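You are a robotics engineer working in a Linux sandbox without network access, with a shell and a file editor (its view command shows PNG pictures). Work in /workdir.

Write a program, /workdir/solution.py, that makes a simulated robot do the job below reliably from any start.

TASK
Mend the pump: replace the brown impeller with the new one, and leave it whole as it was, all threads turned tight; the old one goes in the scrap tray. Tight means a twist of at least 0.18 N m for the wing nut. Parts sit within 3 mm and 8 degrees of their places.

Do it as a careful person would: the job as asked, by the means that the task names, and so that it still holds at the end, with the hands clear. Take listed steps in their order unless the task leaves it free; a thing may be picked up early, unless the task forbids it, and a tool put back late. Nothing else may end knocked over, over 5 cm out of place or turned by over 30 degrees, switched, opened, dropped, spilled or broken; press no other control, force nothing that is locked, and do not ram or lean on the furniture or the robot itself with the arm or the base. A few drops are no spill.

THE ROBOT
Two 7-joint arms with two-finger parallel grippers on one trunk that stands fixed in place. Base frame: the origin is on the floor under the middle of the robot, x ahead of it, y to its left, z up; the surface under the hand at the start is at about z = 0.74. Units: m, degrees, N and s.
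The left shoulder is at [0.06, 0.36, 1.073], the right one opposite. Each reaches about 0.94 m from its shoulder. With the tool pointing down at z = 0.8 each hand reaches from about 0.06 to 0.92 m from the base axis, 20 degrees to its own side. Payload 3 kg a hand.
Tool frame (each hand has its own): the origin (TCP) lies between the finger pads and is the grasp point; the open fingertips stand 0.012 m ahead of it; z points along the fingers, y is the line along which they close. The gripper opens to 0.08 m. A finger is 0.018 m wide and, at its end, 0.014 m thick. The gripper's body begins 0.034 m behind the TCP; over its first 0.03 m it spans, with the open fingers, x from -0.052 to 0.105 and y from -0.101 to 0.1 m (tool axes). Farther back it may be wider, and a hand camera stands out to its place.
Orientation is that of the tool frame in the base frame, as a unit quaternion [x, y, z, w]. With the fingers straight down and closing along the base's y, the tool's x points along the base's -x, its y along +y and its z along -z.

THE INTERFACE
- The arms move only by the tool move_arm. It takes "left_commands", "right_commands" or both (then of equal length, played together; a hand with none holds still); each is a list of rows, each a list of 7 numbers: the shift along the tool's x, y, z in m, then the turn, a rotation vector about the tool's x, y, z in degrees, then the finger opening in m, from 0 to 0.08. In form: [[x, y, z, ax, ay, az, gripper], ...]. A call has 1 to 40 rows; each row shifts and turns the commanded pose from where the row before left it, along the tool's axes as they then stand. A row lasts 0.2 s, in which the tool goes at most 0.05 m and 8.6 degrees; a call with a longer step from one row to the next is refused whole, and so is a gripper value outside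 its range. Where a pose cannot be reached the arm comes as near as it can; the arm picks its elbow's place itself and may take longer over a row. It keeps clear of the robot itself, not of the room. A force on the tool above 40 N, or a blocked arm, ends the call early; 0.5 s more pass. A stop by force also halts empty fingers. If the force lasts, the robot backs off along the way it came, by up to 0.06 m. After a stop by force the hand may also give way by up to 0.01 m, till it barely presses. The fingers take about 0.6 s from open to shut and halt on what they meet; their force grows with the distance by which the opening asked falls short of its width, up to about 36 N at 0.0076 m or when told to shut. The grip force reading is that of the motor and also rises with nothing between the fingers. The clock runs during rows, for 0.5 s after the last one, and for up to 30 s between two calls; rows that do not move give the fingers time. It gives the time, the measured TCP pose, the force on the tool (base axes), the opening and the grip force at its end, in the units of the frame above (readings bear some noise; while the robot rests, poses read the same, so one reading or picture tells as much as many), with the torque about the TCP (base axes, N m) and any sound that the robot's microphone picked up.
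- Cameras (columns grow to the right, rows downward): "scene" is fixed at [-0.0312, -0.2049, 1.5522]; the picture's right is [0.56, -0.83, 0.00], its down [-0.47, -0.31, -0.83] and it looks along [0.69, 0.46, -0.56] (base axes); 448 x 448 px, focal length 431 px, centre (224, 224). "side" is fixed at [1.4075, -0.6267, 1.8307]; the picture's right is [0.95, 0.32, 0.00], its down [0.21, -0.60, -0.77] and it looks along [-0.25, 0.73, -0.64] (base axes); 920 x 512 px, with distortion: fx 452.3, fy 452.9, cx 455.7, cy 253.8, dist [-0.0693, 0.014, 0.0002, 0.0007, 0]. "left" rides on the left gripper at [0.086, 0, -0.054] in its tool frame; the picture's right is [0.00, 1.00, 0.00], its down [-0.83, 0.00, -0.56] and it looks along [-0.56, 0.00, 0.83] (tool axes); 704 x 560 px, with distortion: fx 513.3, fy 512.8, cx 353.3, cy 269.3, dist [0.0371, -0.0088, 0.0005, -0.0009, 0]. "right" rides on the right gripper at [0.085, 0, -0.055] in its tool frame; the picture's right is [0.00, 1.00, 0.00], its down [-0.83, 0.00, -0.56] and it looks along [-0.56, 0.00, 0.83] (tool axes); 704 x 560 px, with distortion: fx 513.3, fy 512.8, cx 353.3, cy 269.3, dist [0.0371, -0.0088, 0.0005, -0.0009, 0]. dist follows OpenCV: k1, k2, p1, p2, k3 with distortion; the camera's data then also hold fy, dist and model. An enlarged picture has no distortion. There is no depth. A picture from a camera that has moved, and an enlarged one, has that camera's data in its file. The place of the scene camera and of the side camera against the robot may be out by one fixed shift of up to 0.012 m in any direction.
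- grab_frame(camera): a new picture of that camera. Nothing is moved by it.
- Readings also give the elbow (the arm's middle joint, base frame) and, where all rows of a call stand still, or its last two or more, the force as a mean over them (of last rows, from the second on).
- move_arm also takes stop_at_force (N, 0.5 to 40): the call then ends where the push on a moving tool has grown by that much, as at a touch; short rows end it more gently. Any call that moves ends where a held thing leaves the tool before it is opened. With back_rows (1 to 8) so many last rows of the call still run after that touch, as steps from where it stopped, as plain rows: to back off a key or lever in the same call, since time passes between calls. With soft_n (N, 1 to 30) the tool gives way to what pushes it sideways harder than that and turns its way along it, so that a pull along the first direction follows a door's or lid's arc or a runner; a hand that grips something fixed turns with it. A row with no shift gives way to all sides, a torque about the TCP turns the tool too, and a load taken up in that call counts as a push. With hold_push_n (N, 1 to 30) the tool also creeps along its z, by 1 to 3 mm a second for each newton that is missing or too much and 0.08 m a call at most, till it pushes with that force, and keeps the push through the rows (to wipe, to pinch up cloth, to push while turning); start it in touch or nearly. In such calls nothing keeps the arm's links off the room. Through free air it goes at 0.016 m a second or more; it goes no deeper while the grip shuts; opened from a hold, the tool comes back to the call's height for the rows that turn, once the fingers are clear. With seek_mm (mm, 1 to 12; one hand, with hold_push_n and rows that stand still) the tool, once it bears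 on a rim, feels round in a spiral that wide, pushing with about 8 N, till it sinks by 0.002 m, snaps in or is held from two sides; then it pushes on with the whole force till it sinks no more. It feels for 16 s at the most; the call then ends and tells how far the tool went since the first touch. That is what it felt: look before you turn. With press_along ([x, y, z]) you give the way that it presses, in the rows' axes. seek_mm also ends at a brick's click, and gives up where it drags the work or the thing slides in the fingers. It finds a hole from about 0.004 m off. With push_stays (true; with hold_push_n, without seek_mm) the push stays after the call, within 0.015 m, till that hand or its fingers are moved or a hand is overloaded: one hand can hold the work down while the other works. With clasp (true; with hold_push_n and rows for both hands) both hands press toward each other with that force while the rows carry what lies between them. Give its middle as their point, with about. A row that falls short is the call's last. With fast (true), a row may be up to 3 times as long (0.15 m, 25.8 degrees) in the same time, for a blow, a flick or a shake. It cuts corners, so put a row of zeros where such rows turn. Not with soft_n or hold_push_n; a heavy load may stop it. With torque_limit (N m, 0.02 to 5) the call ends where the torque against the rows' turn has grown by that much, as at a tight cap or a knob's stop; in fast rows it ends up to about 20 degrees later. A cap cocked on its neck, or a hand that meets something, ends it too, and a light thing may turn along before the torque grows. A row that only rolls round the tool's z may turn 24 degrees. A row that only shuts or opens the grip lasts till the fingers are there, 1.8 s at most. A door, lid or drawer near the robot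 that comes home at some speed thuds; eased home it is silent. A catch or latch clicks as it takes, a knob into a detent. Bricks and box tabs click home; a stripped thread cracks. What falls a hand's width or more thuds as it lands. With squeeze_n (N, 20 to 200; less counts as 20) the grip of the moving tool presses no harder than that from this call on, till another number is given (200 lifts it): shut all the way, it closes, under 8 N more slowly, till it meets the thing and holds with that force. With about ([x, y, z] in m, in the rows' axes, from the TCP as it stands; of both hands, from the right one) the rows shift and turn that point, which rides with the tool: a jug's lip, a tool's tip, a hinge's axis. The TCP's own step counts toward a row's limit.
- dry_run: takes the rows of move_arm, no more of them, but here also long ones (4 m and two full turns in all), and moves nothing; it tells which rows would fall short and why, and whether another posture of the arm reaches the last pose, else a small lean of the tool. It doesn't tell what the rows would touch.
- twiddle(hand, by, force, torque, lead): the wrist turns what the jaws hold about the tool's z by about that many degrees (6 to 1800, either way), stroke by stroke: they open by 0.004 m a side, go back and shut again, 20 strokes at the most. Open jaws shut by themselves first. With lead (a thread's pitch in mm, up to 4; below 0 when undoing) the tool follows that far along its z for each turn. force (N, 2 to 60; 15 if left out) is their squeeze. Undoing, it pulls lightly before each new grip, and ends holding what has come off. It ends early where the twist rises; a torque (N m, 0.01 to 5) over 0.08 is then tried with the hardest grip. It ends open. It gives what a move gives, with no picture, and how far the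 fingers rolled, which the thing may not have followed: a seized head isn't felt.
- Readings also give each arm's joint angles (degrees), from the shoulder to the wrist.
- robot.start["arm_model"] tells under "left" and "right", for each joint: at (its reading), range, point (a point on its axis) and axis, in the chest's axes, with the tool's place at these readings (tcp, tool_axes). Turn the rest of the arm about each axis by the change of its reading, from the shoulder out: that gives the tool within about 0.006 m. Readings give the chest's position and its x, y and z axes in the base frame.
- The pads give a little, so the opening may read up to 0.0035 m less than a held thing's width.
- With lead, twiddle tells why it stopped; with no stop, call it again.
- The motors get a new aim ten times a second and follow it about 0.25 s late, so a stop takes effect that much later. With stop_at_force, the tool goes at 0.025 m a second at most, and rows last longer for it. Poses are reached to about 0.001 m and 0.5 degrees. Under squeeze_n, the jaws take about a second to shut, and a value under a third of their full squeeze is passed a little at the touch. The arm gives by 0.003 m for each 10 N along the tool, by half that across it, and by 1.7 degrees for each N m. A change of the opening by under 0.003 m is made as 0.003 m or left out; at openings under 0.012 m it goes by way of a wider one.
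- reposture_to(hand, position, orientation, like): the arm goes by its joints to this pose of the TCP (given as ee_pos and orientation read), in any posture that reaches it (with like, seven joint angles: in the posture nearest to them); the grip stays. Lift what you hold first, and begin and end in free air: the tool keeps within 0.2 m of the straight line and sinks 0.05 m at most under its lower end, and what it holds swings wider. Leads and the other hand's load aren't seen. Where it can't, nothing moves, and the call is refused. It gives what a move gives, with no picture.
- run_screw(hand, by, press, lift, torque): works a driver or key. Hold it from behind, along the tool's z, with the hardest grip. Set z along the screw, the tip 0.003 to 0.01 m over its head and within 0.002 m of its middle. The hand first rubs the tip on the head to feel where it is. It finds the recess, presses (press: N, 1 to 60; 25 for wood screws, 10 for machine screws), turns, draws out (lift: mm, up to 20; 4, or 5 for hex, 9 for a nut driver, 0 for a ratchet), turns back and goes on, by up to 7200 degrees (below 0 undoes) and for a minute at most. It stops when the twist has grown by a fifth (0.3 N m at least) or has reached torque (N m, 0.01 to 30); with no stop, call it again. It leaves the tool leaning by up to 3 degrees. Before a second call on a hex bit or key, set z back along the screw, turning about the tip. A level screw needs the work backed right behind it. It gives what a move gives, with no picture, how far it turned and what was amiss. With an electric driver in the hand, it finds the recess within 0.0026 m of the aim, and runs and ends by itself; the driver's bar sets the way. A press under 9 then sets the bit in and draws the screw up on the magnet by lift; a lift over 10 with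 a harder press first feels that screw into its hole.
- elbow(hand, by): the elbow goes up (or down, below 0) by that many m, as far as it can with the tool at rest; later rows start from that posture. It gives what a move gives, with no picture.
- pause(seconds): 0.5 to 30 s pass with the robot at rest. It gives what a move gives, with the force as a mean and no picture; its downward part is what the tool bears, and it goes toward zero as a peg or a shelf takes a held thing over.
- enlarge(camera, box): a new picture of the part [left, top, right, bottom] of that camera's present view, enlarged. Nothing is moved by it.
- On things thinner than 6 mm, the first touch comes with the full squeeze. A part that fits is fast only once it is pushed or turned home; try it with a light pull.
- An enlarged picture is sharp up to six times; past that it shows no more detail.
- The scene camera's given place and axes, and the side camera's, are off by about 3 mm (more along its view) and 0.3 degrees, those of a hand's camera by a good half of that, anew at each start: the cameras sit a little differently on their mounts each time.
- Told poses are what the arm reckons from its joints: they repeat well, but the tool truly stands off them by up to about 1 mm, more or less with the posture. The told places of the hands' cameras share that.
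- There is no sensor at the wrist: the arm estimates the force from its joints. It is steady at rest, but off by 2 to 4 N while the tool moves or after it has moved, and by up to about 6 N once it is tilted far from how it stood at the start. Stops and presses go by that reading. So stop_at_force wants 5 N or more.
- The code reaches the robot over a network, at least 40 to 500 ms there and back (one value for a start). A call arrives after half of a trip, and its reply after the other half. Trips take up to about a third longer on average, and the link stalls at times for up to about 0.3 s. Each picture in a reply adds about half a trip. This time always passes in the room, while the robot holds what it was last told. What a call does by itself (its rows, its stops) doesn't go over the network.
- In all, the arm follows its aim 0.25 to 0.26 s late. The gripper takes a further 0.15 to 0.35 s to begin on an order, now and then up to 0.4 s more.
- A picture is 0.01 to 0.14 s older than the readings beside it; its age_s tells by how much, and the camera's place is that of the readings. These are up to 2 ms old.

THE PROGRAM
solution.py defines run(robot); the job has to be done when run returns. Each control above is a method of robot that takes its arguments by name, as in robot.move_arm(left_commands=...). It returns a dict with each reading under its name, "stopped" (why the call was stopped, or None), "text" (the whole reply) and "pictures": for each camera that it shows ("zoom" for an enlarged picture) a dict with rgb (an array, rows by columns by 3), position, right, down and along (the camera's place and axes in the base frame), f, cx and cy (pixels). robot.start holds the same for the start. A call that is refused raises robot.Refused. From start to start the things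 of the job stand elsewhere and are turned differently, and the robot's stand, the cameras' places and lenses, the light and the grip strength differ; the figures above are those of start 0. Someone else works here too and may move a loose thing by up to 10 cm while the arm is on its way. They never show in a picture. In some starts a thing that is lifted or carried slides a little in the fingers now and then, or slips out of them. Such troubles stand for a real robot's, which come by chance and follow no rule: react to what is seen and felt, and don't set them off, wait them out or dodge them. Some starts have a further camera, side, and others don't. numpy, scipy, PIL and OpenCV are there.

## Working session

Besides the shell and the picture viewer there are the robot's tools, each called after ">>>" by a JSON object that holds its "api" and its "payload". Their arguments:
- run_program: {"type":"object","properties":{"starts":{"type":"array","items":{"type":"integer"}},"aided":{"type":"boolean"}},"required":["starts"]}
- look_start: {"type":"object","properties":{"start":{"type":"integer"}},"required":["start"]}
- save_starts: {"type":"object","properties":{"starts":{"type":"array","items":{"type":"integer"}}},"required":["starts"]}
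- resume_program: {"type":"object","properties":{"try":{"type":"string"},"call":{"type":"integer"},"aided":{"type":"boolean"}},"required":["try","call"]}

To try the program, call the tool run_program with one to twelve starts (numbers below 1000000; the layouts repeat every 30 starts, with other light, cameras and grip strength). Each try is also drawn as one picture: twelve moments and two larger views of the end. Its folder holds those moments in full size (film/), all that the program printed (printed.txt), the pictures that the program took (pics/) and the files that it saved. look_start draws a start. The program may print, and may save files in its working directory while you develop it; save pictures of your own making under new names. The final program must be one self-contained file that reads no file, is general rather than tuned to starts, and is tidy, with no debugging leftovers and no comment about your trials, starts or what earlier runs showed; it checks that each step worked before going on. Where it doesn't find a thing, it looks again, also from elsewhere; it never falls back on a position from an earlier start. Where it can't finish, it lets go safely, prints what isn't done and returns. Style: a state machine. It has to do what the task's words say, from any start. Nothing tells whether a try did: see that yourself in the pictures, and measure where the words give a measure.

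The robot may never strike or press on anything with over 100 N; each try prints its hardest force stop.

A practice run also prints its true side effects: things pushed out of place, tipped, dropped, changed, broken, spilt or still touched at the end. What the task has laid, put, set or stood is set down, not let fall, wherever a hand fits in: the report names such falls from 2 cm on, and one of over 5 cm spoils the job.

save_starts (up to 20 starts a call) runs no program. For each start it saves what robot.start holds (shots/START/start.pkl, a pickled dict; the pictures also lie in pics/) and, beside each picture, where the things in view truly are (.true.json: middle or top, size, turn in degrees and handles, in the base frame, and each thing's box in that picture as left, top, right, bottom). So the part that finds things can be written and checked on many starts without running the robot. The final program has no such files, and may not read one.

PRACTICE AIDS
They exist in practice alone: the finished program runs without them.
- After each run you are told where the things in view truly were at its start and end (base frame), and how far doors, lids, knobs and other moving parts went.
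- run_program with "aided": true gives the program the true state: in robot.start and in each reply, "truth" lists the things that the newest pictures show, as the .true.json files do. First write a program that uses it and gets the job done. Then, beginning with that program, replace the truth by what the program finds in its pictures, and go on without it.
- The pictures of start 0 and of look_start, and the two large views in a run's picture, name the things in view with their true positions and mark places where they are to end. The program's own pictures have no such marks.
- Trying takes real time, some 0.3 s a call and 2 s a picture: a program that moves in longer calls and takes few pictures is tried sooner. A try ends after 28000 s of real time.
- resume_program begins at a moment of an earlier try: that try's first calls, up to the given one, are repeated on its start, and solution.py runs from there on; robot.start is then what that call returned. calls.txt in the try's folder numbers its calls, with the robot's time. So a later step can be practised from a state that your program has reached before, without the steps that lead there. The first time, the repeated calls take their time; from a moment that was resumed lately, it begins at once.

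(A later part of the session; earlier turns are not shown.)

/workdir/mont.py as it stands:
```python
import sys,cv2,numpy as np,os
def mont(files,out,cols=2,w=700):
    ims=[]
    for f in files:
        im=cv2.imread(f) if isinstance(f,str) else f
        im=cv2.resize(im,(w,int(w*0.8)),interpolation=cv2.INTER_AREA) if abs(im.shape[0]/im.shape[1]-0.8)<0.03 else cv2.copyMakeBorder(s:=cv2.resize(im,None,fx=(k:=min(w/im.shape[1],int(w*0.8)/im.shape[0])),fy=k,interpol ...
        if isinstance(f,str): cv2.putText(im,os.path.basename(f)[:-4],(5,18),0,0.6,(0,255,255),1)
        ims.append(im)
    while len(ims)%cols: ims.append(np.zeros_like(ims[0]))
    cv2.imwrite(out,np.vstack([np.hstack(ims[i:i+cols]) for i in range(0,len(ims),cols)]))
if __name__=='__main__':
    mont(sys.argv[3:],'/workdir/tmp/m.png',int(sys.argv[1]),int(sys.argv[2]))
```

```bash
cd /workdir; cat $(ls -d runs/* | tail -1)/printed.txt | grep -v -E '0.609|0.562'
```

```text
off t 130.4 p [0.5145, 0.1365, 0.8519] yaw 59.0 F [-0.7, 1.0, 0.7] T [-0.03, -0.26, -0.08] w 0.0022 g 36.1 j7 57.1 stop None
down t 132.2 p [0.5144, 0.1369, 0.8394] yaw 59.0 F [-0.1, 1.4, 2.2] T [0.02, -0.19, 0.04] w 0.0022 g 36.3 j7 55.7 stop stopped in row 6 (left hand): the force on the tool changed by as much as was asked; the commanded pose now lies on the row's line, as far along as the tool got
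    >> stopped in row 6 (left hand): the force on the tool changed by as much as was asked; the commanded pose now lies on the row's line, as far along as the tool got
       wing nut [0.514, 0.136, 0.823] 59.0 0 [0.813, 0.834]
rest t 133.4 p [0.5144, 0.1368, 0.8394] yaw 59.0 F [-2.3, 3.4, 2.5] T [0.03, -0.19, 0.04] w 0.0022 g 36.1 j7 55.9 stop None
       wing nut [0.514, 0.136, 0.823] 59.0 0 [0.813, 0.834]
turn t 135.7 p [0.5142, 0.1366, 0.8386] yaw -121.2 F [-4.5, 3.8, 2.6] T [0.17, -0.34, 0.0] w 0.0022 g 36.3 j7 -104.8 stop None
       wing nut [0.514, 0.136, 0.823] -121.0 0 [0.812, 0.833]
pull t 136.5 p [0.5147, 0.1356, 0.8391] yaw -120.9 F [-0.8, 2.0, -6.3] T [0.03, -0.36, 0.02] w 0.0022 g 35.9 j7 -104.4 stop None
       wing nut [0.515, 0.136, 0.823] -121.0 0 [0.813, 0.833]
back t 137.3 p [0.5146, 0.1354, 0.8389] yaw -120.8 F [-2.1, 1.9, -1.4] T [0.04, -0.34, 0.0] w 0.0022 g 36.5 j7 -104.3 stop None
       wing nut [0.561, 0.214, 0.817] -121.0 0 [0.807, 0.828]
       wing nut [0.515, 0.136, 0.823] -121.0 0 [0.812, 0.833]
open t 138.9 p [0.5146, 0.1354, 0.8398] yaw -120.8 F [-1.0, 2.0, 1.1] T [-0.07, -0.32, -0.07] w 0.0066 g 0.1 j7 -104.3 stop None
       wing nut [0.561, 0.214, 0.817] -121.0 0 [0.807, 0.828]
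       wing nut [0.515, 0.136, 0.823] -121.0 0 [0.812, 0.833]
slot0 t 143.2 p [0.5144, 0.135, 0.8393] yaw -133.3 F [-1.6, 0.6, -0.1] T [0.1, -0.16, 0.11] w 0.0069 g 1.0 j7 -114.7 stop None
       wing nut [0.561, 0.214, 0.817] -121.0 0 [0.807, 0.828]
       wing nut [0.515, 0.136, 0.822] 58.0 0 [0.812, 0.833]
real 7.527384996414185
slot1 t 147.6 p [0.5144, 0.1354, 0.8384] yaw -133.3 F [0.1, -0.1, -1.0] T [0.01, -0.14, -0.13] w 0.0069 g 1.8 j7 -112.6 stop None
       wing nut [0.561, 0.214, 0.817] -121.0 0 [0.807, 0.828]
       wing nut [0.515, 0.136, 0.822] -121.0 0 [0.811, 0.832]
real 9.14085054397583
slot2 t 152.1 p [0.5143, 0.1352, 0.8379] yaw -133.4 F [-1.0, 1.3, -1.1] T [-0.02, -0.11, -0.04] w 0.0069 g 1.0 j7 -111.6 stop None
       wing nut [0.561, 0.214, 0.817] -121.0 0 [0.807, 0.828]
       wing nut [0.515, 0.136, 0.821] 59.0 0 [0.811, 0.832]
real 8.761460065841675
slot3 t 156.4 p [0.5144, 0.1354, 0.8373] yaw -133.3 F [-2.3, 1.5, 0.4] T [-0.13, -0.38, -0.14] w 0.007 g 1.8 j7 -109.8 stop None
       wing nut [0.561, 0.214, 0.817] -121.0 0 [0.807, 0.828]
       wing nut [0.515, 0.136, 0.821] -121.0 0 [0.81, 0.831]
real 8.214174747467041
slot4 t 160.8 p [0.5145, 0.1355, 0.837] yaw -133.5 F [-0.9, 0.3, -1.0] T [-0.04, -0.14, 0.04] w 0.007 g 2.1 j7 -108.6 stop None
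       wing nut [0.561, 0.214, 0.817] -121.0 0 [0.807, 0.828]
       wing nut [0.515, 0.136, 0.82] 59.0 0 [0.81, 0.831]
real 8.245449781417847
slot5 t 165.3 p [0.5147, 0.1357, 0.8361] yaw -133.3 F [-2.0, 0.3, 1.7] T [-0.02, -0.07, -0.08] w 0.007 g 1.3 j7 -106.7 stop None
       wing nut [0.561, 0.214, 0.817] -121.0 0 [0.807, 0.828]
       wing nut [0.515, 0.136, 0.82] -122.0 0 [0.809, 0.83]
real 8.680553913116455
slot6 t 169.7 p [0.5148, 0.1359, 0.8359] yaw -133.3 F [-1.6, 2.3, 1.3] T [-0.19, -0.19, -0.09] w 0.0069 g 1.1 j7 -105.3 stop None
       wing nut [0.561, 0.214, 0.817] -121.0 0 [0.807, 0.828]
       wing nut [0.515, 0.136, 0.819] 58.0 0 [0.809, 0.83]
real 8.78879976272583
slot7 t 174.1 p [0.5144, 0.1353, 0.8352] yaw -133.5 F [-1.5, -0.2, 1.5] T [-0.01, -0.4, 0.11] w 0.0069 g 2.1 j7 -102.3 stop None
       wing nut [0.561, 0.214, 0.817] -121.0 0 [0.807, 0.828]
       wing nut [0.515, 0.136, 0.819] -121.0 0 [0.808, 0.829]
real 8.615724563598633
slot8 t 178.5 p [0.5147, 0.1356, 0.8348] yaw -133.6 F [-3.6, 0.5, 1.7] T [-0.08, -0.37, 0.09] w 0.0069 g 1.1 j7 -100.6 stop None
       wing nut [0.561, 0.214, 0.817] -121.0 0 [0.807, 0.828]
       wing nut [0.515, 0.136, 0.818] 58.0 0 [0.808, 0.829]
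real 8.787607431411743
slot9 t 182.9 p [0.5148, 0.1357, 0.8343] yaw -133.5 F [-1.6, -0.2, 1.0] T [-0.16, -0.24, -0.02] w 0.0069 g 1.5 j7 -98.9 stop None
       wing nut [0.561, 0.214, 0.817] -121.0 0 [0.807, 0.828]
       wing nut [0.515, 0.136, 0.818] -122.0 0 [0.807, 0.828]
real 8.227969646453857
grip0 t 187.3 p [0.5146, 0.1361, 0.834] yaw 59.1 F [-0.4, 0.2, 0.9] T [-0.08, -0.25, -0.07] w 0.0022 g 35.8 j7 80.0 stop None
tight0 t 195.9 p [0.5139, 0.1355, 0.8336] yaw -120.8 F [-3.7, -1.4, 0.3] T [-0.35, -0.09, 0.08] w 0.0022 g 36.7 j7 -84.8 stop None
       drain pump motor [0.566, 0.158, 0.784] -121.0 0 [0.75, 0.819]
       wing nut [0.561, 0.214, 0.817] -121.0 0 [0.807, 0.828]
       wing nut [0.514, 0.136, 0.817] 60.0 0 [0.807, 0.828]
grip1 t 202.0 p [0.5144, 0.1358, 0.8337] yaw 59.2 F [-1.7, 1.6, 1.3] T [-0.16, -0.22, 0.16] w 0.0022 g 35.9 j7 81.8 stop None
tight1 t 203.9 p [0.5145, 0.1357, 0.8337] yaw 39.5 F [-0.3, 1.3, -0.6] T [0.14, -0.22, -0.1] w 0.0022 g 36.3 j7 63.9 stop stopped in row 5 (left hand): the torque grew by the amount asked; the commanded pose is now the measured one
    >> stopped in row 5 (left hand): the torque grew by the amount asked; the commanded pose is now the measured one
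       drain pump motor [0.566, 0.158, 0.784] -121.0 0 [0.75, 0.819]
       wing nut [0.561, 0.214, 0.817] -121.0 0 [0.807, 0.828]
       wing nut [0.514, 0.136, 0.817] 39.0 0 [0.807, 0.828]
rest t 205.1 p [0.5145, 0.1357, 0.8337] yaw 39.6 F [-0.4, 1.3, -0.6] T [0.06, -0.14, -0.07] w 0.0022 g 36.0 j7 63.9 stop None
       wing nut [0.561, 0.214, 0.817] -121.0 0 [0.807, 0.828]
       wing nut [0.514, 0.136, 0.817] 39.0 0 [0.807, 0.828]
more t 206.3 p [0.5145, 0.1358, 0.8337] yaw 37.4 F [-2.6, -0.5, 0.0] T [0.33, -0.54, 0.5] w 0.0024 g 36.1 j7 61.8 stop None
       drain pump motor [0.566, 0.158, 0.784] -121.0 0 [0.75, 0.819]
       wing nut [0.561, 0.214, 0.817] -121.0 0 [0.807, 0.828]
       wing nut [0.514, 0.136, 0.817] 38.0 0 [0.807, 0.828]
more t 207.5 p [0.5145, 0.1358, 0.8337] yaw 34.6 F [-1.4, 0.9, 1.8] T [0.29, -0.54, 0.56] w 0.0024 g 35.6 j7 59.1 stop None
       drain pump motor [0.566, 0.158, 0.784] -121.0 0 [0.75, 0.819]
       wing nut [0.561, 0.214, 0.817] -121.0 0 [0.807, 0.828]
       wing nut [0.514, 0.136, 0.817] 36.0 0 [0.807, 0.828]
more t 208.7 p [0.5145, 0.1358, 0.8337] yaw 31.7 F [-0.7, -0.2, 0.4] T [0.19, -0.35, 0.46] w 0.0024 g 35.9 j7 56.6 stop None
       drain pump motor [0.566, 0.158, 0.784] -121.0 0 [0.75, 0.819]
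       wing nut [0.561, 0.214, 0.817] -121.0 0 [0.807, 0.828]
       wing nut [0.514, 0.136, 0.817] 33.0 0 [0.807, 0.828]
more t 209.8 p [0.5145, 0.1358, 0.8337] yaw 28.6 F [-0.5, 0.4, 1.2] T [0.13, -0.23, 0.49] w 0.0025 g 35.7 j7 53.8 stop None
       drain pump motor [0.566, 0.158, 0.784] -121.0 0 [0.75, 0.819]
       wing nut [0.561, 0.214, 0.817] -121.0 0 [0.807, 0.828]
       wing nut [0.514, 0.136, 0.817] 30.0 0 [0.807, 0.828]
```

```bash
cd /workdir; cat > lib1.py <<'EOF'
import numpy as np, cv2, json, time
from scipy.spatial.transform import Rotation as Rot

def down(yaw, pitch=0):
    return (Rot.from_euler('z', yaw, degrees=True) * Rot.from_quat([0,1,0,0]) * Rot.from_euler('y',pitch,degrees=True)).as_matrix()
def yaw_of(R): return np.degrees(np.arctan2(R[1,1],R[0,1]))-90
class Arm:
    def __init__(s, robot, hand, g=None):
        s.r=robot; s.h=hand; s.last=robot.start
        if hand+'_width' not in s.last: s.last=robot.pause(seconds=0.5)
        s.g=s.last[hand+'_width'] if g is None else g
        s.sync(); s.yaw=(yaw_of(s.R)+180)%360-180
    def sync(s):
        s.p=np.array(s.last[s.h+'_ee_pos']); s.R=Rot.from_quat(s.last[s.h+'_orientation']).as_matrix()
    @property
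    def mp(s): return np.array(s.last[s.h+'_ee_pos'])
    @property
    def F(s): return np.array(s.last[s.h+'_contact_force'])
    def rows(s,p=None,yaw=None,g=None,step=0.045,ang=23,pitch=0,n=1):
        p=s.p if p is None else np.array(p,float)
        yaw=s.yaw if yaw is None else yaw
        if g is not None: s.g=g
        Rt=down(yaw,pitch)
        tilt=np.degrees(np.arccos(np.clip(Rt[:,2]@s.R[:,2],-1,1)))
        if np.linalg.norm((p-s.p)[:2])>1e-6 or tilt>0.01 or abs(p[2]-s.p[2])>0.002: ang=min(ang,8)
        n=max(n,int(np.ceil(max(np.linalg.norm(p-s.p)/step,abs(yaw-s.yaw)/ang+tilt/8))))
        out=[]; p0,R0,y0=s.p.copy(),s.R.copy(),s.yaw
        rest=Rot.from_matrix((Rot.from_euler('z',yaw-y0,degrees=True).as_matrix()@R0).T@Rt).as_rotvec()
        for i in range(1,n+1):
            pi=p0+(p-p0)*i/n; Ri=Rot.from_euler('z',(yaw-y0)*i/n,degrees=True).as_matrix()@R0@Rot.from_rotvec(rest*i/n).as_matrix()
            out.append([*map(float,np.round(s.R.T@(pi-s.p),7)),*map(float,np.round(Rot.from_matrix(s.R.T@Ri).as_rotvec(degrees=True),5)),float(s.g)])
            s.p,s.R=pi,Ri
        s.yaw=yaw
        return out
    def send(s,rows,**kw):
        for i in range(0,len(rows),40):
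            s.last=s.r.move_arm(**{s.h+'_commands':rows[i:i+40]},**kw)
            if s.last['stopped'] or 'hold_push_n' in kw:
                s.sync(); s.yaw+=(yaw_of(s.R)-s.yaw+180)%360-180; break
        return s.last
    def go(s,p=None,yaw=None,g=None,step=0.045,pitch=0,n=1,ang=23,**kw):
        return s.send(s.rows(p,yaw,g,step,ang,pitch,n),**kw)
    def up(s,dz,**kw): return s.go(s.p+[0,0,dz],**kw)
def save(name,pic):
    cv2.imwrite(name+'.png',pic['rgb'][:,:,::-1])
    json.dump({k:(v.tolist() if hasattr(v,'tolist') else v) for k,v in pic.items() if k!='rgb'},open(name+'.json','w'))
def brief(r,h='left',tag=''):
    R=Rot.from_quat(r[h+'_orientation']).as_matrix()
    print(tag,'t',r['time'],'p',r[h+'_ee_pos'],'yaw %.1f'%yaw_of(R),'F',r[h+'_contact_force'],'T',r[h+'_wrist_torque'],'w',r[h+'_width'],'g',r[h+'_grasp_force'],'j7',r[h+'_joint angles'][6])
    known=('time','left_','right_','chest','left joints','right joints')
    for l in r['text'].split('\n'):
        if not l.startswith(known): print('    >>',l)
def tr(r,*names):
    print('      ',' | '.join('%s %s y%s t%s'%(t['name'],t['centre'],t['yaw'],t['tilt']) for t in r.get('truth',[]) if 'centre' in t and any(n in t['name'] for n in names)))
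def snap(robot,name,cam='left',box=None,arm=None):
    if box is None:
        r=robot.grab_frame(camera=cam); pic=r['pictures'][cam]
    else:
        r=robot.enlarge(camera=cam,box=box); pic=r['pictures']['zoom']
    pic=dict(pic)
    if arm: pic.update(tcp=arm.last[arm.h+'_ee_pos'],quat=arm.last[arm.h+'_orientation'],width=arm.last[arm.h+'_width'])
    save(name,pic)
    return r
EOF
cat lib1.py > solution.py; cat >> solution.py <<'EOF'
def put(L,xy,z,g=0.02):
    L.go([*xy,L.p[2]],0); L.go([*xy,z+0.006])
    r=L.go([*xy,z-0.004],step=0.002,stop_at_force=5); brief(r,tag='put')
    L.go(g=g,n=4); r=L.go([*xy,0.89]); return r
def run(robot):
    L=Arm(robot,'left',0)
    L.go([*L.p[:2],0.885])
    snap(robot,'heldnut',box=[250,300,450,460],arm=L)
    r=put(L,[0.50,0.29],0.7762); tr(r,'nut')
    for j,(n,spot) in enumerate([([0.609,0.133],[0.56,0.30]),([0.562,0.215],[0.62,0.30])]):
        L.go([*n,0.89],0,g=0.007); L.go(yaw=-121)
        L.go([*n,0.845]); z=0.8315
        r=L.go([*n,z],stop_at_force=8); brief(r,tag='on')
        L.go(g=0,n=4)
        for k in range(6):
            r=L.send(L.rows(yaw=L.yaw+3)+L.rows(n=2)); brief(r,tag='loosen')
        L.go(yaw=59); L.go(g=0.007,n=4)
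        for k in range(11):
            z+=0.0005
            r=L.send(L.rows([*n,z+0.014])+L.rows(yaw=-121)+L.rows()+L.rows([*n,z])+L.rows(yaw=71))
        brief(r,tag='slots'); tr(r,'nut','motor')
        for k in range(3):
            z+=0.0005
            r=L.send(L.rows([*n,z+0.014])+L.rows(yaw=-121)+L.rows()+L.rows([*n,z])+L.rows(g=0,n=4)+L.rows(yaw=59))
            r=L.go([*n,z+0.004]); brief(r,tag='pull'); tr(r,'nut')
            if L.mp[2]>z+0.003: break
            L.go([*n,z]); L.go(g=0.007,n=4)
        L.go([*n,0.885])
        r=put(L,spot,0.7755); tr(r,'nut')
    c=[0.5658,0.1588]
    for i,yaw in enumerate([0,-90,-180]):
        L.go([*c,0.93],yaw,g=0.045); snap(robot,'bare%d'%i,arm=L)
    L.go(yaw=-31)
    r=L.go([*c,0.856],stop_at_force=8); brief(r,tag='neck')
    r=L.go(g=0,n=5); brief(r,tag='grip'); snap(robot,'hgrip',arm=L)
    for k in range(4):
        r=L.up(0.002,n=3); brief(r,tag='lift')
    r=L.up(0.04); brief(r,tag='lift');  tr(r,'housing','motor','imp'); snap(robot,'hlift',arm=L)
    L.go([0.56,0.40,L.p[2]]); L.go([0.56,0.40,0.81]); snap(robot,'hheld',arm=L)
    r=L.go([0.56,0.40,0.798],step=0.002,stop_at_force=5); brief(r,tag='put')
    L.go(g=0.045,n=4); r=L.go([0.56,0.40,0.89]); tr(r,'housing','motor','imp')
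    for i,yaw in enumerate([0,-90,-180]):
        r=L.go([*c,0.89],yaw,g=0.045); snap(robot,'open%d'%i,arm=L); snap(robot,'openz%d'%i,box=[250,190,450,350],arm=L)
    print(r['truth'])
    L.go(yaw=0)
EOF
```

```text
(no output)
```

>>> {"api": "resume_program", "payload": {"try": "005_start0", "call": 67, "aided": true}}

```text
start 0: the program ran to its end; ended at 351 s after 103 calls; force stops 1, the hardest at 140 N; side effects: none; picture: runs/007_start0/film.png
truly, at the start (base frame, m): drain pump motor middle [0.566, 0.159, 0.784], turned -121.0 degrees; impeller middle [0.572, 0.008, 0.762], turned 160.0 degrees; pump housing middle [0.566, 0.159, 0.832], turned -121.0 degrees; wing nut middle [0.609, 0.133, 0.817], turned -121.0 degrees; wing nut middle [0.562, 0.215, 0.817], turned -121.0 degrees; wing nut middle [0.515, 0.137, 0.817], turned -121.0 degrees; scrap tray top [0.612, -0.132, 0.754], turned -91.0 degrees; scrap tray middle [0.612, -0.132, 0.761], turned -91.0 degrees; green parts board middle [0.575, 0.159, 0.745], turned -91.0 degrees; drain pump leaflet middle [0.878, 0.205, 0.873], turned -90.0 degrees
truly, at the end (base frame, m): drain pump motor middle [0.566, 0.159, 0.784], turned -121.0 degrees; impeller middle [0.572, 0.008, 0.762], turned 160.0 degrees; pump housing middle [0.561, 0.401, 0.78], turned -121.0 degrees; wing nut middle [0.56, 0.299, 0.76], turned 0.0 degrees; wing nut middle [0.619, 0.3, 0.76], turned 0.0 degrees; wing nut middle [0.499, 0.29, 0.76], turned 0.0 degrees; brown impeller middle [0.563, 0.161, 0.816], turned -121.0 degrees; scrap tray top [0.612, -0.132, 0.754], turned -91.0 degrees; green parts board middle [0.575, 0.159, 0.745], turned -91.0 degrees; drain pump leaflet middle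 [0.878, 0.205, 0.873], turned -90.0 degrees; scrap tray middle [0.612, -0.132, 0.761], turned -91.0 degrees
est at 140 N
lift t 333.9 p [0.5652, 0.1601, 0.8631] yaw -31.0 F [-0.1, 1.2, 0.5] T [-0.11, -0.06, -0.06] w 0.0295 g 36.4 j7 -36.2
    >> stops so far: 1, the hardest at 140 N
lift t 335.1 p [0.5653, 0.1598, 0.8648] yaw -31.0 F [0.1, 0.4, -0.1] T [-0.08, -0.03, -0.07] w 0.0295 g 35.5 j7 -36.1
    >> stops so far: 1, the hardest at 140 N
lift t 336.0 p [0.5646, 0.1605, 0.9052] yaw -31.0 F [-1.7, 2.4, 1.3] T [-0.16, -0.42, -0.02] w 0.0295 g 35.8 j7 -32.6
    >> stops so far: 1, the hardest at 140 N
       drain pump motor [0.566, 0.159, 0.784] y-121.0 t0 | impeller [0.572, 0.008, 0.762] y160.0 t0 | pump housing [0.565, 0.16, 0.881] y-121.0 t0
put t 341.1 p [0.5606, 0.4012, 0.8043] yaw -31.0 F [0.0, -0.4, 0.2] T [0.05, -0.12, -0.09] w 0.0294 g 36.6 j7 -69.2
    >> stops so far: 1, the hardest at 140 N
    >> stopped in row 6 (left hand): the force on the tool changed by as much as was asked; the commanded pose now lies on the row's line, as far along as the tool got
       drain pump motor [0.566, 0.159, 0.784] y-121.0 t0 | impeller [0.572, 0.008, 0.762] y160.0 t0 | pump housing [0.561, 0.401, 0.78] y-121.0 t0
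[{'name': 'drain pump motor', 'centre': [0.566, 0.159, 0.784], 'size': [0.15, 0.118, 0.069], 'yaw': -121.0, 'tilt': 0, 'foot_top_z': [0.75, 0.819]}, {'name': 'impeller', 'centre': [0.572, 0.008, 0.762], 'size': [0.042, 0.042, 0.025], 'yaw': 160.0, 'tilt': 0, 'foot_top_z': [0.75, 0.775]}, {'name': 'pump housing', 'centre': [0.561, 0.401, 0.78], 'size': [0.112, 0.121, 0.061], 'yaw': -121.0, 'tilt': 0, 'foot_top_z': [0.75, 0.811]}, {'name': 'wing nut', 'centre': [0.56, 0.299, 0.76], 'size': [0.029, 0.014, 0.021], 'yaw': 0.0, 'tilt': 0, 'foot_top_z': [0.75, 0.771]}, {'name': 'wing nut', 'centre': [0.619, 0.3, 0.76], 'size': [0.029, 0.014, 0.021], 'yaw': 0.0, 'tilt': 0, 'foot_top_z': [0.75, 0.771]}, {'name': 'brown impeller', 'centre': [0.563, 0.161, 0.816], 'size': [0.042, 0.042, 0.025], 'yaw': -121.0, 'tilt': 0, 'foot_top_z': [0.804, 0.829]}, {'name': 'scrap tray', 'top': [0.612, -0.132, 0.754], 'size': [0.1, 0.1], 'yaw': -91.0}, {'name': 'green parts board', 'centre': [0.575, 0.159, 0.745], 'size': [0.78, 0.3, 0.01], 'yaw': -91.0, 'tilt': 0, 'foot_top_z': [0.74, 0.75]}, {'name': 'drain pump leaflet', 'centre': [0.878, 0.205, 0.873], 'size': [0.42, 0.193, 0.265], 'yaw': -90.0, 'tilt': 0, 'foot_top_z': [0.74, 1.005]}, {'name': 'scrap tray', 'centre': [0.612, -0.132, 0.761], 'size': [0.11, 0.11, 0.022], 'yaw': -91.0, 'tilt': 0, 'foot_top_z': [0.75, 0.772]}]
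```

```bash
cd /workdir; cat $(ls -d runs/* | tail -1)/printed.txt
```

```text
put t 135.8 p [0.499, 0.2901, 0.7764] yaw -0.1 F [-1.1, 0.5, -0.2] T [-0.07, -0.33, 0.03] w 0.0022 g 35.6 j7 -25.4
    >> stopped in row 6 (left hand): the force on the tool changed by as much as was asked; the commanded pose now lies on the row's line, as far along as the tool got
       wing nut [0.609, 0.133, 0.817] y-121.0 t0 | wing nut [0.562, 0.215, 0.817] y-121.0 t0 | wing nut [0.499, 0.29, 0.76] y0.0 t0
on t 144.0 p [0.6093, 0.1336, 0.8319] yaw -120.7 F [0.7, 0.7, -0.8] T [-0.03, -0.18, -0.01] w 0.0066 g 0.0 j7 -111.2
loosen t 146.9 p [0.6093, 0.1336, 0.8314] yaw -118.2 F [0.5, 2.0, -0.8] T [-0.36, -0.21, -0.06] w 0.0027 g 35.9 j7 -109.0
loosen t 148.1 p [0.6093, 0.1336, 0.8314] yaw -115.0 F [0.2, 0.2, -0.6] T [0.23, -0.37, -0.1] w 0.0027 g 36.0 j7 -106.0
loosen t 149.3 p [0.6093, 0.1336, 0.8314] yaw -112.2 F [-1.0, 1.3, 0.5] T [0.07, -0.42, -0.1] w 0.0027 g 35.6 j7 -103.4
loosen t 150.4 p [0.6093, 0.1336, 0.8314] yaw -109.1 F [-0.7, 1.3, -0.5] T [-0.22, -0.32, 0.09] w 0.0027 g 35.7 j7 -100.6
loosen t 151.6 p [0.6093, 0.1337, 0.8314] yaw -105.8 F [-0.8, 1.1, 0.8] T [-0.17, -0.31, 0.06] w 0.0027 g 36.0 j7 -98.7
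loosen t 152.8 p [0.6093, 0.1337, 0.8314] yaw -102.9 F [-3.9, 2.3, -0.2] T [-0.04, -0.42, 0.05] w 0.0027 g 36.0 j7 -95.9
slots t 211.1 p [0.6092, 0.1331, 0.8371] yaw 71.4 F [0.9, 1.7, 1.4] T [-0.03, 0.0, -0.03] w 0.0064 g 1.5 j7 59.5
       drain pump motor [0.567, 0.159, 0.784] y-121.0 t0 | wing nut [0.609, 0.133, 0.823] y-119.0 t0 | wing nut [0.562, 0.215, 0.817] y-121.0 t0 | wing nut [0.499, 0.29, 0.76] y0.0 t0
pull t 218.0 p [0.6092, 0.133, 0.8416] yaw 59.1 F [-2.0, 1.6, 0.6] T [-0.2, -0.2, -0.13] w 0.0027 g 35.7 j7 48.2
       wing nut [0.609, 0.133, 0.827] y59.0 t0 | wing nut [0.562, 0.215, 0.817] y-121.0 t0 | wing nut [0.499, 0.29, 0.76] y0.0 t0
put t 223.5 p [0.5606, 0.299, 0.7934] yaw -0.2 F [-1.1, 2.2, 1.0] T [-0.31, -0.31, -0.03] w 0.0027 g 36.2 j7 -28.6
    >> stops so far: 1, the hardest at 140 N
    >> stopped in row 3 (left hand): the force on the tool changed by as much as was asked; the commanded pose now lies on the row's line, as far along as the tool got
       wing nut [0.56, 0.299, 0.76] y0.0 t0 | wing nut [0.562, 0.215, 0.817] y-122.0 t0 | wing nut [0.499, 0.29, 0.76] y0.0 t0
on t 231.2 p [0.5616, 0.2147, 0.8307] yaw -121.0 F [-1.8, 1.3, -0.4] T [0.13, -0.33, 0.1] w 0.0071 g 0.0 j7 -123.4
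    >> stops so far: 1, the hardest at 140 N
loosen t 234.3 p [0.5615, 0.2151, 0.831] yaw -118.4 F [-3.9, 2.8, 3.1] T [0.04, -0.39, -0.1] w 0.0027 g 36.0 j7 -121.0
    >> stops so far: 1, the hardest at 140 N
loosen t 235.5 p [0.5615, 0.2151, 0.831] yaw -115.1 F [-0.6, 1.0, 4.7] T [0.04, -0.12, -0.22] w 0.0027 g 35.9 j7 -118.1
    >> stops so far: 1, the hardest at 140 N
loosen t 236.7 p [0.5615, 0.2151, 0.831] yaw -112.2 F [-2.9, 1.1, 4.6] T [-0.18, -0.31, -0.14] w 0.0027 g 35.6 j7 -115.4
    >> stops so far: 1, the hardest at 140 N
loosen t 237.9 p [0.5615, 0.2151, 0.831] yaw -109.2 F [-1.7, 0.8, 3.0] T [-0.23, -0.18, -0.16] w 0.0027 g 35.5 j7 -113.6
    >> stops so far: 1, the hardest at 140 N
loosen t 239.1 p [0.5615, 0.2151, 0.831] yaw -106.1 F [-0.1, 1.8, 3.5] T [-0.08, -0.03, -0.21] w 0.0027 g 36.1 j7 -110.8
    >> stops so far: 1, the hardest at 140 N
loosen t 240.3 p [0.5616, 0.2151, 0.831] yaw -103.0 F [-0.6, 2.8, 3.2] T [-0.09, -0.09, -0.11] w 0.0027 g 35.9 j7 -108.0
    >> stops so far: 1, the hardest at 140 N
slots t 301.9 p [0.5618, 0.2147, 0.8362] yaw 71.4 F [-3.9, 3.8, 1.4] T [-0.16, -0.39, -0.06] w 0.0064 g 1.6 j7 47.9
    >> stops so far: 1, the hardest at 140 N
       drain pump motor [0.566, 0.16, 0.784] y-121.0 t0 | wing nut [0.56, 0.299, 0.76] y0.0 t0 | wing nut [0.562, 0.216, 0.823] y-116.0 t0 | wing nut [0.499, 0.29, 0.76] y0.0 t0
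pull t 308.9 p [0.5619, 0.2152, 0.8405] yaw 59.3 F [-0.2, 2.3, 1.2] T [0.03, -0.38, -0.12] w 0.0027 g 35.9 j7 37.2
    >> stops so far: 1, the hardest at 140 N
       wing nut [0.56, 0.299, 0.76] y0.0 t0 | wing nut [0.562, 0.215, 0.827] y59.0 t0 | wing nut [0.499, 0.29, 0.76] y0.0 t0
put t 315.2 p [0.6199, 0.3, 0.7734] yaw 0.1 F [0.3, 1.6, -0.6] T [-0.18, 0.07, -0.07] w 0.0027 g 35.6 j7 -29.1
    >> stops so far: 1, the hardest at 140 N
    >> stopped in row 6 (left hand): the force on the tool changed by as much as was asked; the commanded pose now lies on the row's line, as far along as the tool got
       wing nut [0.56, 0.299, 0.76] y0.0 t0 | wing nut [0.619, 0.3, 0.76] y0.0 t0 | wing nut [0.499, 0.29, 0.76] y0.0 t0
neck t 328.1 p [0.5649, 0.1597, 0.8563] yaw -31.0 F [-0.3, 1.4, 1.8] T [-0.12, -0.14, -0.12] w 0.0447 g 0.0 j7 -36.8
    >> stops so far: 1, the hardest at 140 N
grip t 330.1 p [0.5649, 0.1596, 0.8563] yaw -31.0 F [-0.3, 1.3, 1.8] T [-0.14, -0.11, -0.13] w 0.0295 g 35.7 j7 -36.9
    >> stops so far: 1, the hardest at 140 N
lift t 331.4 p [0.5648, 0.1599, 0.8588] yaw -31.0 F [-0.1, 1.8, 0.8] T [-0.12, -0.12, -0.14] w 0.0295 g 36.1 j7 -36.7
    >> stops so far: 1, the hardest at 140 N
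lift t 332.6 p [0.5651, 0.1599, 0.8604] yaw -31.0 F [-0.3, 1.5, 1.1] T [-0.09, -0.08, -0.07] w 0.0295 g 35.7 j7 -36.5
    >> stops so far: 1, the hardest at 140 N
lift t 333.9 p [0.5652, 0.1601, 0.8631] yaw -31.0 F [-0.1, 1.2, 0.5] T [-0.11, -0.06, -0.06] w 0.0295 g 36.4 j7 -36.2
    >> stops so far: 1, the hardest at 140 N
lift t 335.1 p [0.5653, 0.1598, 0.8648] yaw -31.0 F [0.1, 0.4, -0.1] T [-0.08, -0.03, -0.07] w 0.0295 g 35.5 j7 -36.1
    >> stops so far: 1, the hardest at 140 N
lift t 336.0 p [0.5646, 0.1605, 0.9052] yaw -31.0 F [-1.7, 2.4, 1.3] T [-0.16, -0.42, -0.02] w 0.0295 g 35.8 j7 -32.6
    >> stops so far: 1, the hardest at 140 N
       drain pump motor [0.566, 0.159, 0.784] y-121.0 t0 | impeller [0.572, 0.008, 0.762] y160.0 t0 | pump housing [0.565, 0.16, 0.881] y-121.0 t0
put t 341.1 p [0.5606, 0.4012, 0.8043] yaw -31.0 F [0.0, -0.4, 0.2] T [0.05, -0.12, -0.09] w 0.0294 g 36.6 j7 -69.2
    >> stops so far: 1, the hardest at 140 N
    >> stopped in row 6 (left hand): the force on the tool changed by as much as was asked; the commanded pose now lies on the row's line, as far along as the tool got
       drain pump motor [0.566, 0.159, 0.784] y-121.0 t0 | impeller [0.572, 0.008, 0.762] y160.0 t0 | pump housing [0.561, 0.401, 0.78] y-121.0 t0
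[{'name': 'drain pump motor', 'centre': [0.566, 0.159, 0.784], 'size': [0.15, 0.118, 0.069], 'yaw': -121.0, 'tilt': 0, 'foot_top_z': [0.75, 0.819]}, {'name': 'impeller', 'centre': [0.572, 0.008, 0.762], 'size': [0.042, 0.042, 0.025], 'yaw': 160.0, 'tilt': 0, 'foot_top_z': [0.75, 0.775]}, {'name': 'pump housing', 'centre': [0.561, 0.401, 0.78], 'size': [0.112, 0.121, 0.061], 'yaw': -121.0, 'tilt': 0, 'foot_top_z': [0.75, 0.811]}, {'name': 'wing nut', 'centre': [0.56, 0.299, 0.76], 'size': [0.029, 0.014, 0.021], 'yaw': 0.0, 'tilt': 0, 'foot_top_z': [0.75, 0.771]}, {'name': 'wing nut', 'centre': [0.619, 0.3, 0.76], 'size': [0.029, 0.014, 0.021], 'yaw': 0.0, 'tilt': 0, 'foot_top_z': [0.75, 0.771]}, {'name': 'brown impeller', 'centre': [0.563, 0.161, 0.816], 'size': [0.042, 0.042, 0.025], 'yaw': -121.0, 'tilt': 0, 'foot_top_z': [0.804, 0.829]}, {'name': 'scrap tray', 'top': [0.612, -0.132, 0.754], 'size': [0.1, 0.1], 'yaw': -91.0}, {'name': 'green parts board', 'centre': [0.575, 0.159, 0.745], 'size': [0.78, 0.3, 0.01], 'yaw': -91.0, 'tilt': 0, 'foot_top_z': [0.74, 0.75]}, {'name': 'drain pump leaflet', 'centre': [0.878, 0.205, 0.873], 'size': [0.42, 0.193, 0.265], 'yaw': -90.0, 'tilt': 0, 'foot_top_z': [0.74, 1.005]}, {'name': 'scrap tray', 'centre': [0.612, -0.132, 0.761], 'size': [0.11, 0.11, 0.022], 'yaw': -91.0, 'tilt': 0, 'foot_top_z': [0.75, 0.772]}]
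```

```bash
cd /workdir/runs/007_start0; python3 ../../mont.py 3 660 open0.png openz0.png openz1.png bare1.png hlift.png heldnut.png; tail -30 calls.txt
```

```text
141 320.7 s move_arm
142 320.9 s grab_frame
143 322.4 s move_arm
144 322.4 s grab_frame
145 324.6 s move_arm
146 328.1 s move_arm
147 330.1 s move_arm
148 330.1 s grab_frame
149 331.4 s move_arm
150 332.6 s move_arm
151 333.9 s move_arm
152 335.1 s move_arm
153 336.0 s move_arm
154 336.0 s grab_frame
155 337.9 s move_arm
156 339.1 s move_arm
157 339.1 s grab_frame
158 341.1 s move_arm
159 342.5 s move_arm
160 343.5 s move_arm
161 345.3 s move_arm
162 345.4 s grab_frame
163 345.5 s enlarge
164 347.0 s move_arm
165 347.1 s grab_frame
166 347.2 s enlarge
167 348.7 s move_arm
168 348.8 s grab_frame
169 348.9 s enlarge
170 351.2 s move_arm
```

View /workdir/tmp/m.png

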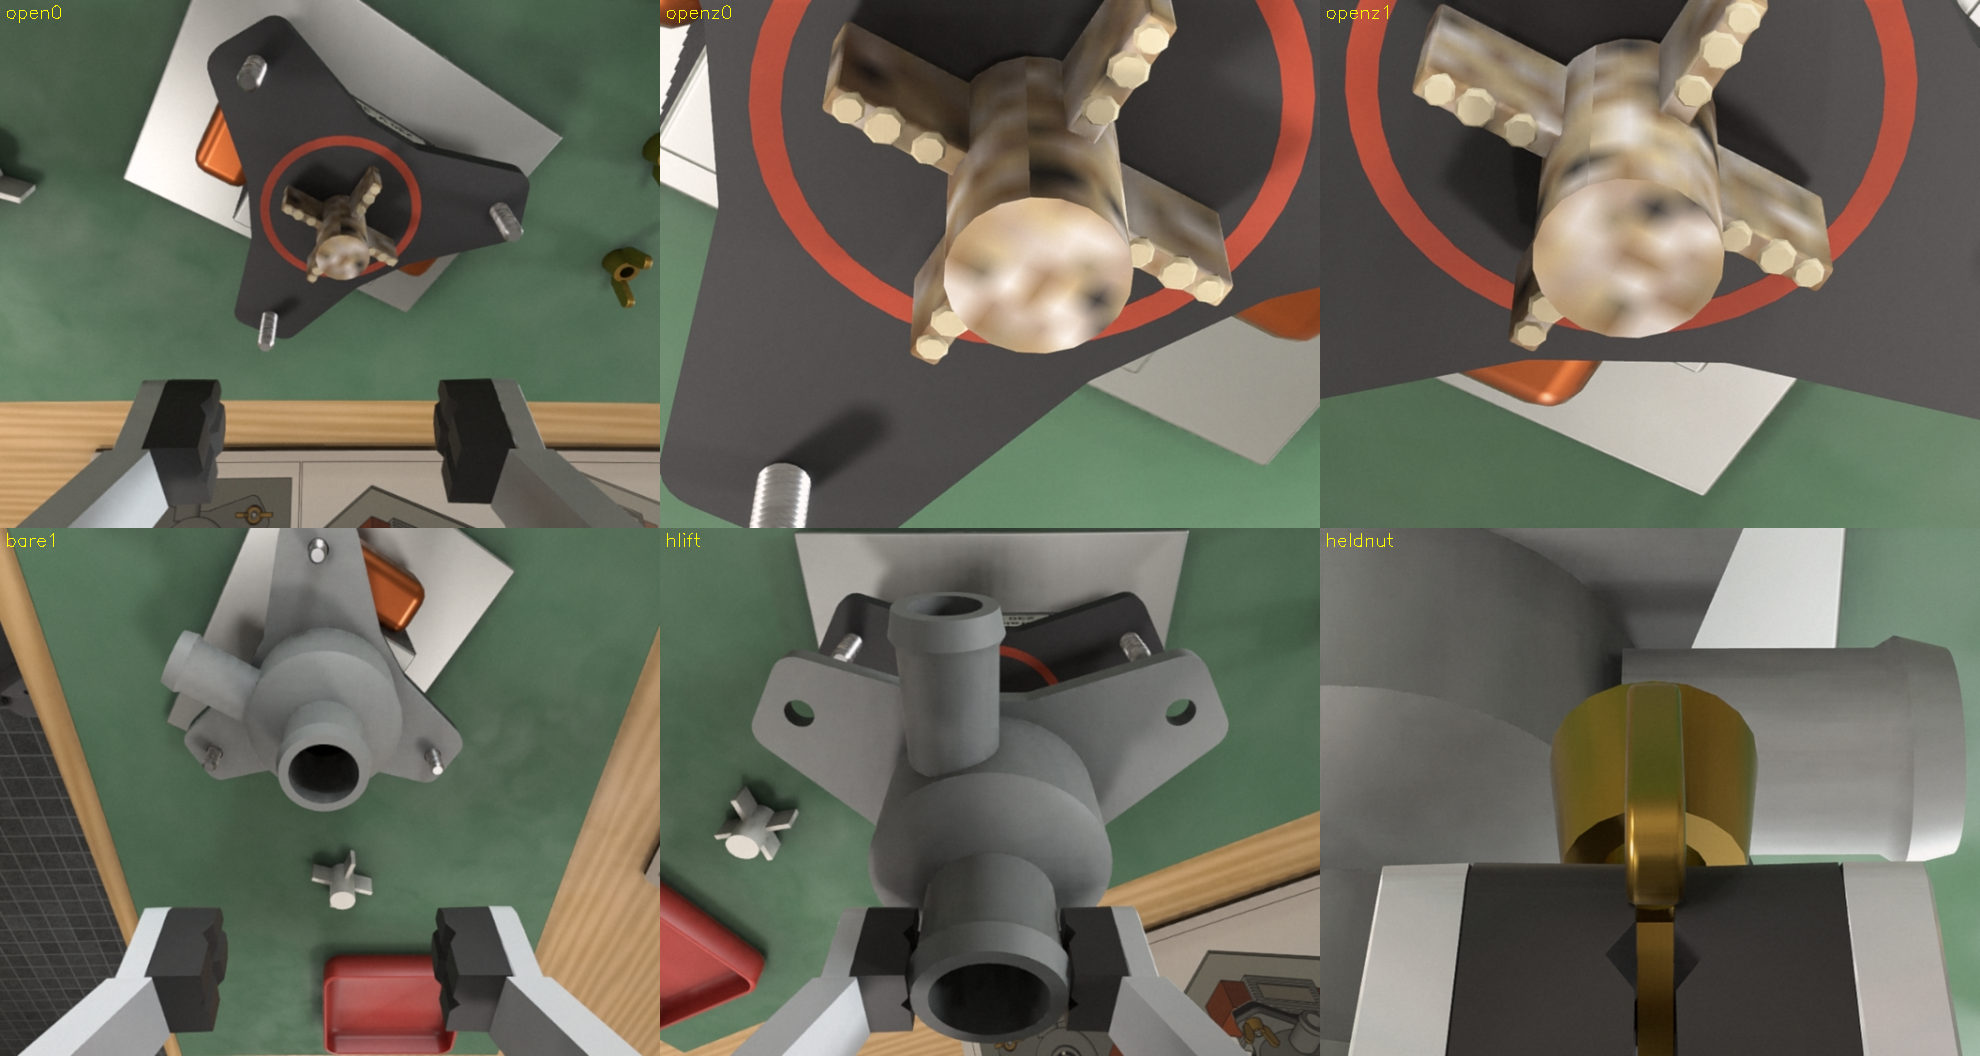

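```bash
cd /workdir; cat lib1.py > solution.py; cat >> solution.py <<'EOF'
def run(robot):
    L=Arm(robot,'left',0.03)
    c=[0.5622,0.1615]
    L.go([*c,0.86],-31,g=0.03)
    r=L.go([*c,0.8305],stop_at_force=8); brief(r,tag='hub')
    r=L.go(g=0,n=5); brief(r,tag='grip'); snap(robot,'igrip',arm=L)
    for k in range(6):
        r=L.up(0.002,n=2); brief(r,tag='lift'); tr(r,'motor','brown')
    r=L.up(0.05); brief(r,tag='lift');  tr(r,'motor','imp'); snap(robot,'ilift',arm=L)
    t=[0.612,-0.132]
    L.go([*t,L.p[2]],0); L.go([*t,0.79]); snap(robot,'tray',arm=L)
    r=L.go([*t,0.775],step=0.002,stop_at_force=5); brief(r,tag='put')
    L.go(g=0.03,n=4); r=L.go([*t,0.90]); tr(r,'imp')
    for i,yaw in enumerate([0,-90,-180]):
        r=L.go([*c,0.89],yaw,g=0.045); snap(robot,'shaft%d'%i,arm=L); snap(robot,'shaftz%d'%i,box=[270,160,430,290],arm=L)
    n=[0.572,0.008]
    L.go([*n,0.89],-20,g=0.03); L.go([*n,0.79]); r=L.go([*n,0.7765],stop_at_force=8); brief(r,tag='hub')
    r=L.go(g=0,n=5); brief(r,tag='grip'); L.go([*n,0.90]);  snap(robot,'ngrip',arm=L)
    L.go([*c,0.90],-31);  r=L.go([*c,0.85]); tr(r,'imp'); snap(robot,'nover',arm=L)
    r=L.go([*c,0.826],step=0.002,stop_at_force=6); brief(r,tag='touch'); tr(r,'imp')
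    for k in range(4):
        r=L.up(-0.002,n=2); brief(r,tag='push'); tr(r,'motor','imp')
        if L.F[2]>25: break
    snap(robot,'npush',arm=L)
EOF
```

```text
(no output)
```

>>> {"api": "resume_program", "payload": {"try": "007_start0", "call": 170, "aided": true}}

```text
start 0: the program ran to its end; ended at 400 s after 42 calls; force stops 1, the hardest at 140 N; side effects: pump impeller is still touched; picture: runs/008_start0/film.png
truly, at the start (base frame, m): drain pump motor middle [0.566, 0.159, 0.784], turned -121.0 degrees; impeller middle [0.572, 0.008, 0.762], turned 160.0 degrees; pump housing middle [0.566, 0.159, 0.832], turned -121.0 degrees; wing nut middle [0.609, 0.133, 0.817], turned -121.0 degrees; wing nut middle [0.562, 0.215, 0.817], turned -121.0 degrees; wing nut middle [0.515, 0.137, 0.817], turned -121.0 degrees; scrap tray top [0.612, -0.132, 0.754], turned -91.0 degrees; scrap tray middle [0.612, -0.132, 0.761], turned -91.0 degrees; green parts board middle [0.575, 0.159, 0.745], turned -91.0 degrees; drain pump leaflet middle [0.878, 0.205, 0.873], turned -90.0 degrees
truly, at the end (base frame, m): drain pump motor middle [0.566, 0.16, 0.784], turned -121.0 degrees; impeller middle [0.562, 0.161, 0.823], turned 149.0 degrees; pump housing middle [0.56, 0.401, 0.78], turned -121.0 degrees; wing nut middle [0.56, 0.299, 0.76], turned 0.0 degrees; wing nut middle [0.619, 0.3, 0.76], turned 0.0 degrees; wing nut middle [0.499, 0.29, 0.76], turned 0.0 degrees; brown impeller middle [0.61, -0.132, 0.766], turned -90.0 degrees; scrap tray top [0.612, -0.132, 0.754], turned -91.0 degrees; green parts board middle [0.575, 0.159, 0.745], turned -91.0 degrees; scrap tray middle [0.612, -0.132, 0.761], turned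 -91.0 degrees; drain pump leaflet middle [0.878, 0.205, 0.873], turned -90.0 degrees
-0.31, -0.19, -0.11] w 0.0148 g 35.6 j7 -33.4
    >> stops so far: 1, the hardest at 140 N
       drain pump motor [0.566, 0.16, 0.784] y-121.0 t0 | impeller [0.572, 0.008, 0.762] y160.0 t0 | brown impeller [0.562, 0.161, 0.878] y-121.0 t0
put t 370.6 p [0.6097, -0.1326, 0.7805] yaw -0.5 F [0.1, -0.3, 1.2] T [0.0, -0.17, 0.04] w 0.0148 g 35.9 j7 20.7
    >> stops so far: 1, the hardest at 140 N
    >> stopped in row 7 (left hand): the force on the tool changed by as much as was asked; the commanded pose now lies on the row's line, as far along as the tool got
       impeller [0.572, 0.008, 0.762] y160.0 t0 | brown impeller [0.61, -0.132, 0.766] y-90.0 t0
hub t 388.1 p [0.5713, 0.0079, 0.7752] yaw -19.8 F [-0.5, 1.9, 1.0] T [-0.24, -0.12, 0.05] w 0.03 g 0.0 j7 -14.7
    >> stops so far: 1, the hardest at 140 N
grip t 390.1 p [0.5713, 0.0082, 0.7753] yaw -19.7 F [-1.1, 1.6, 1.7] T [-0.25, -0.18, 0.07] w 0.0148 g 35.8 j7 -14.6
    >> stops so far: 1, the hardest at 140 N
       impeller [0.561, 0.162, 0.835] y149.0 t0 | brown impeller [0.61, -0.132, 0.766] y-90.0 t0
touch t 396.2 p [0.5621, 0.1614, 0.8385] yaw -30.7 F [-0.1, 1.5, -2.5] T [-0.27, -0.23, 0.15] w 0.0148 g 35.7 j7 -37.7
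    >> stops so far: 1, the hardest at 140 N
    >> stopped in row 8 (left hand): the force on the tool changed by as much as was asked; the commanded pose now lies on the row's line, as far along as the tool got
       impeller [0.562, 0.161, 0.826] y149.0 t0
push t 397.2 p [0.5617, 0.1615, 0.8385] yaw -30.6 F [1.6, 2.7, 0.6] T [-0.17, -0.18, 0.09] w 0.0148 g 36.1 j7 -37.2
    >> stops so far: 1, the hardest at 140 N
       drain pump motor [0.566, 0.16, 0.784] y-121.0 t0 | impeller [0.562, 0.161, 0.826] y149.0 t0
push t 398.2 p [0.5617, 0.1614, 0.8382] yaw -30.7 F [0.2, 2.9, 5.2] T [-0.12, -0.16, 0.08] w 0.0148 g 36.1 j7 -37.2
    >> stops so far: 1, the hardest at 140 N
       drain pump motor [0.566, 0.16, 0.784] y-121.0 t0 | impeller [0.562, 0.161, 0.825] y149.0 t0
push t 399.2 p [0.5617, 0.1615, 0.8374] yaw -30.7 F [1.5, 1.5, 7.9] T [-0.06, -0.18, 0.11] w 0.0148 g 35.6 j7 -37.4
    >> stops so far: 1, the hardest at 140 N
       drain pump motor [0.566, 0.16, 0.784] y-121.0 t0 | impeller [0.562, 0.161, 0.825] y149.0 t0
push t 400.2 p [0.5619, 0.1615, 0.8361] yaw -30.7 F [1.6, 2.6, 7.8] T [-0.18, -0.16, 0.07] w 0.0148 g 35.3 j7 -37.6
    >> stops so far: 1, the hardest at 140 N
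       drain pump motor [0.566, 0.16, 0.784] y-121.0 t0 | impeller [0.562, 0.161, 0.823] y149.0 t0
```

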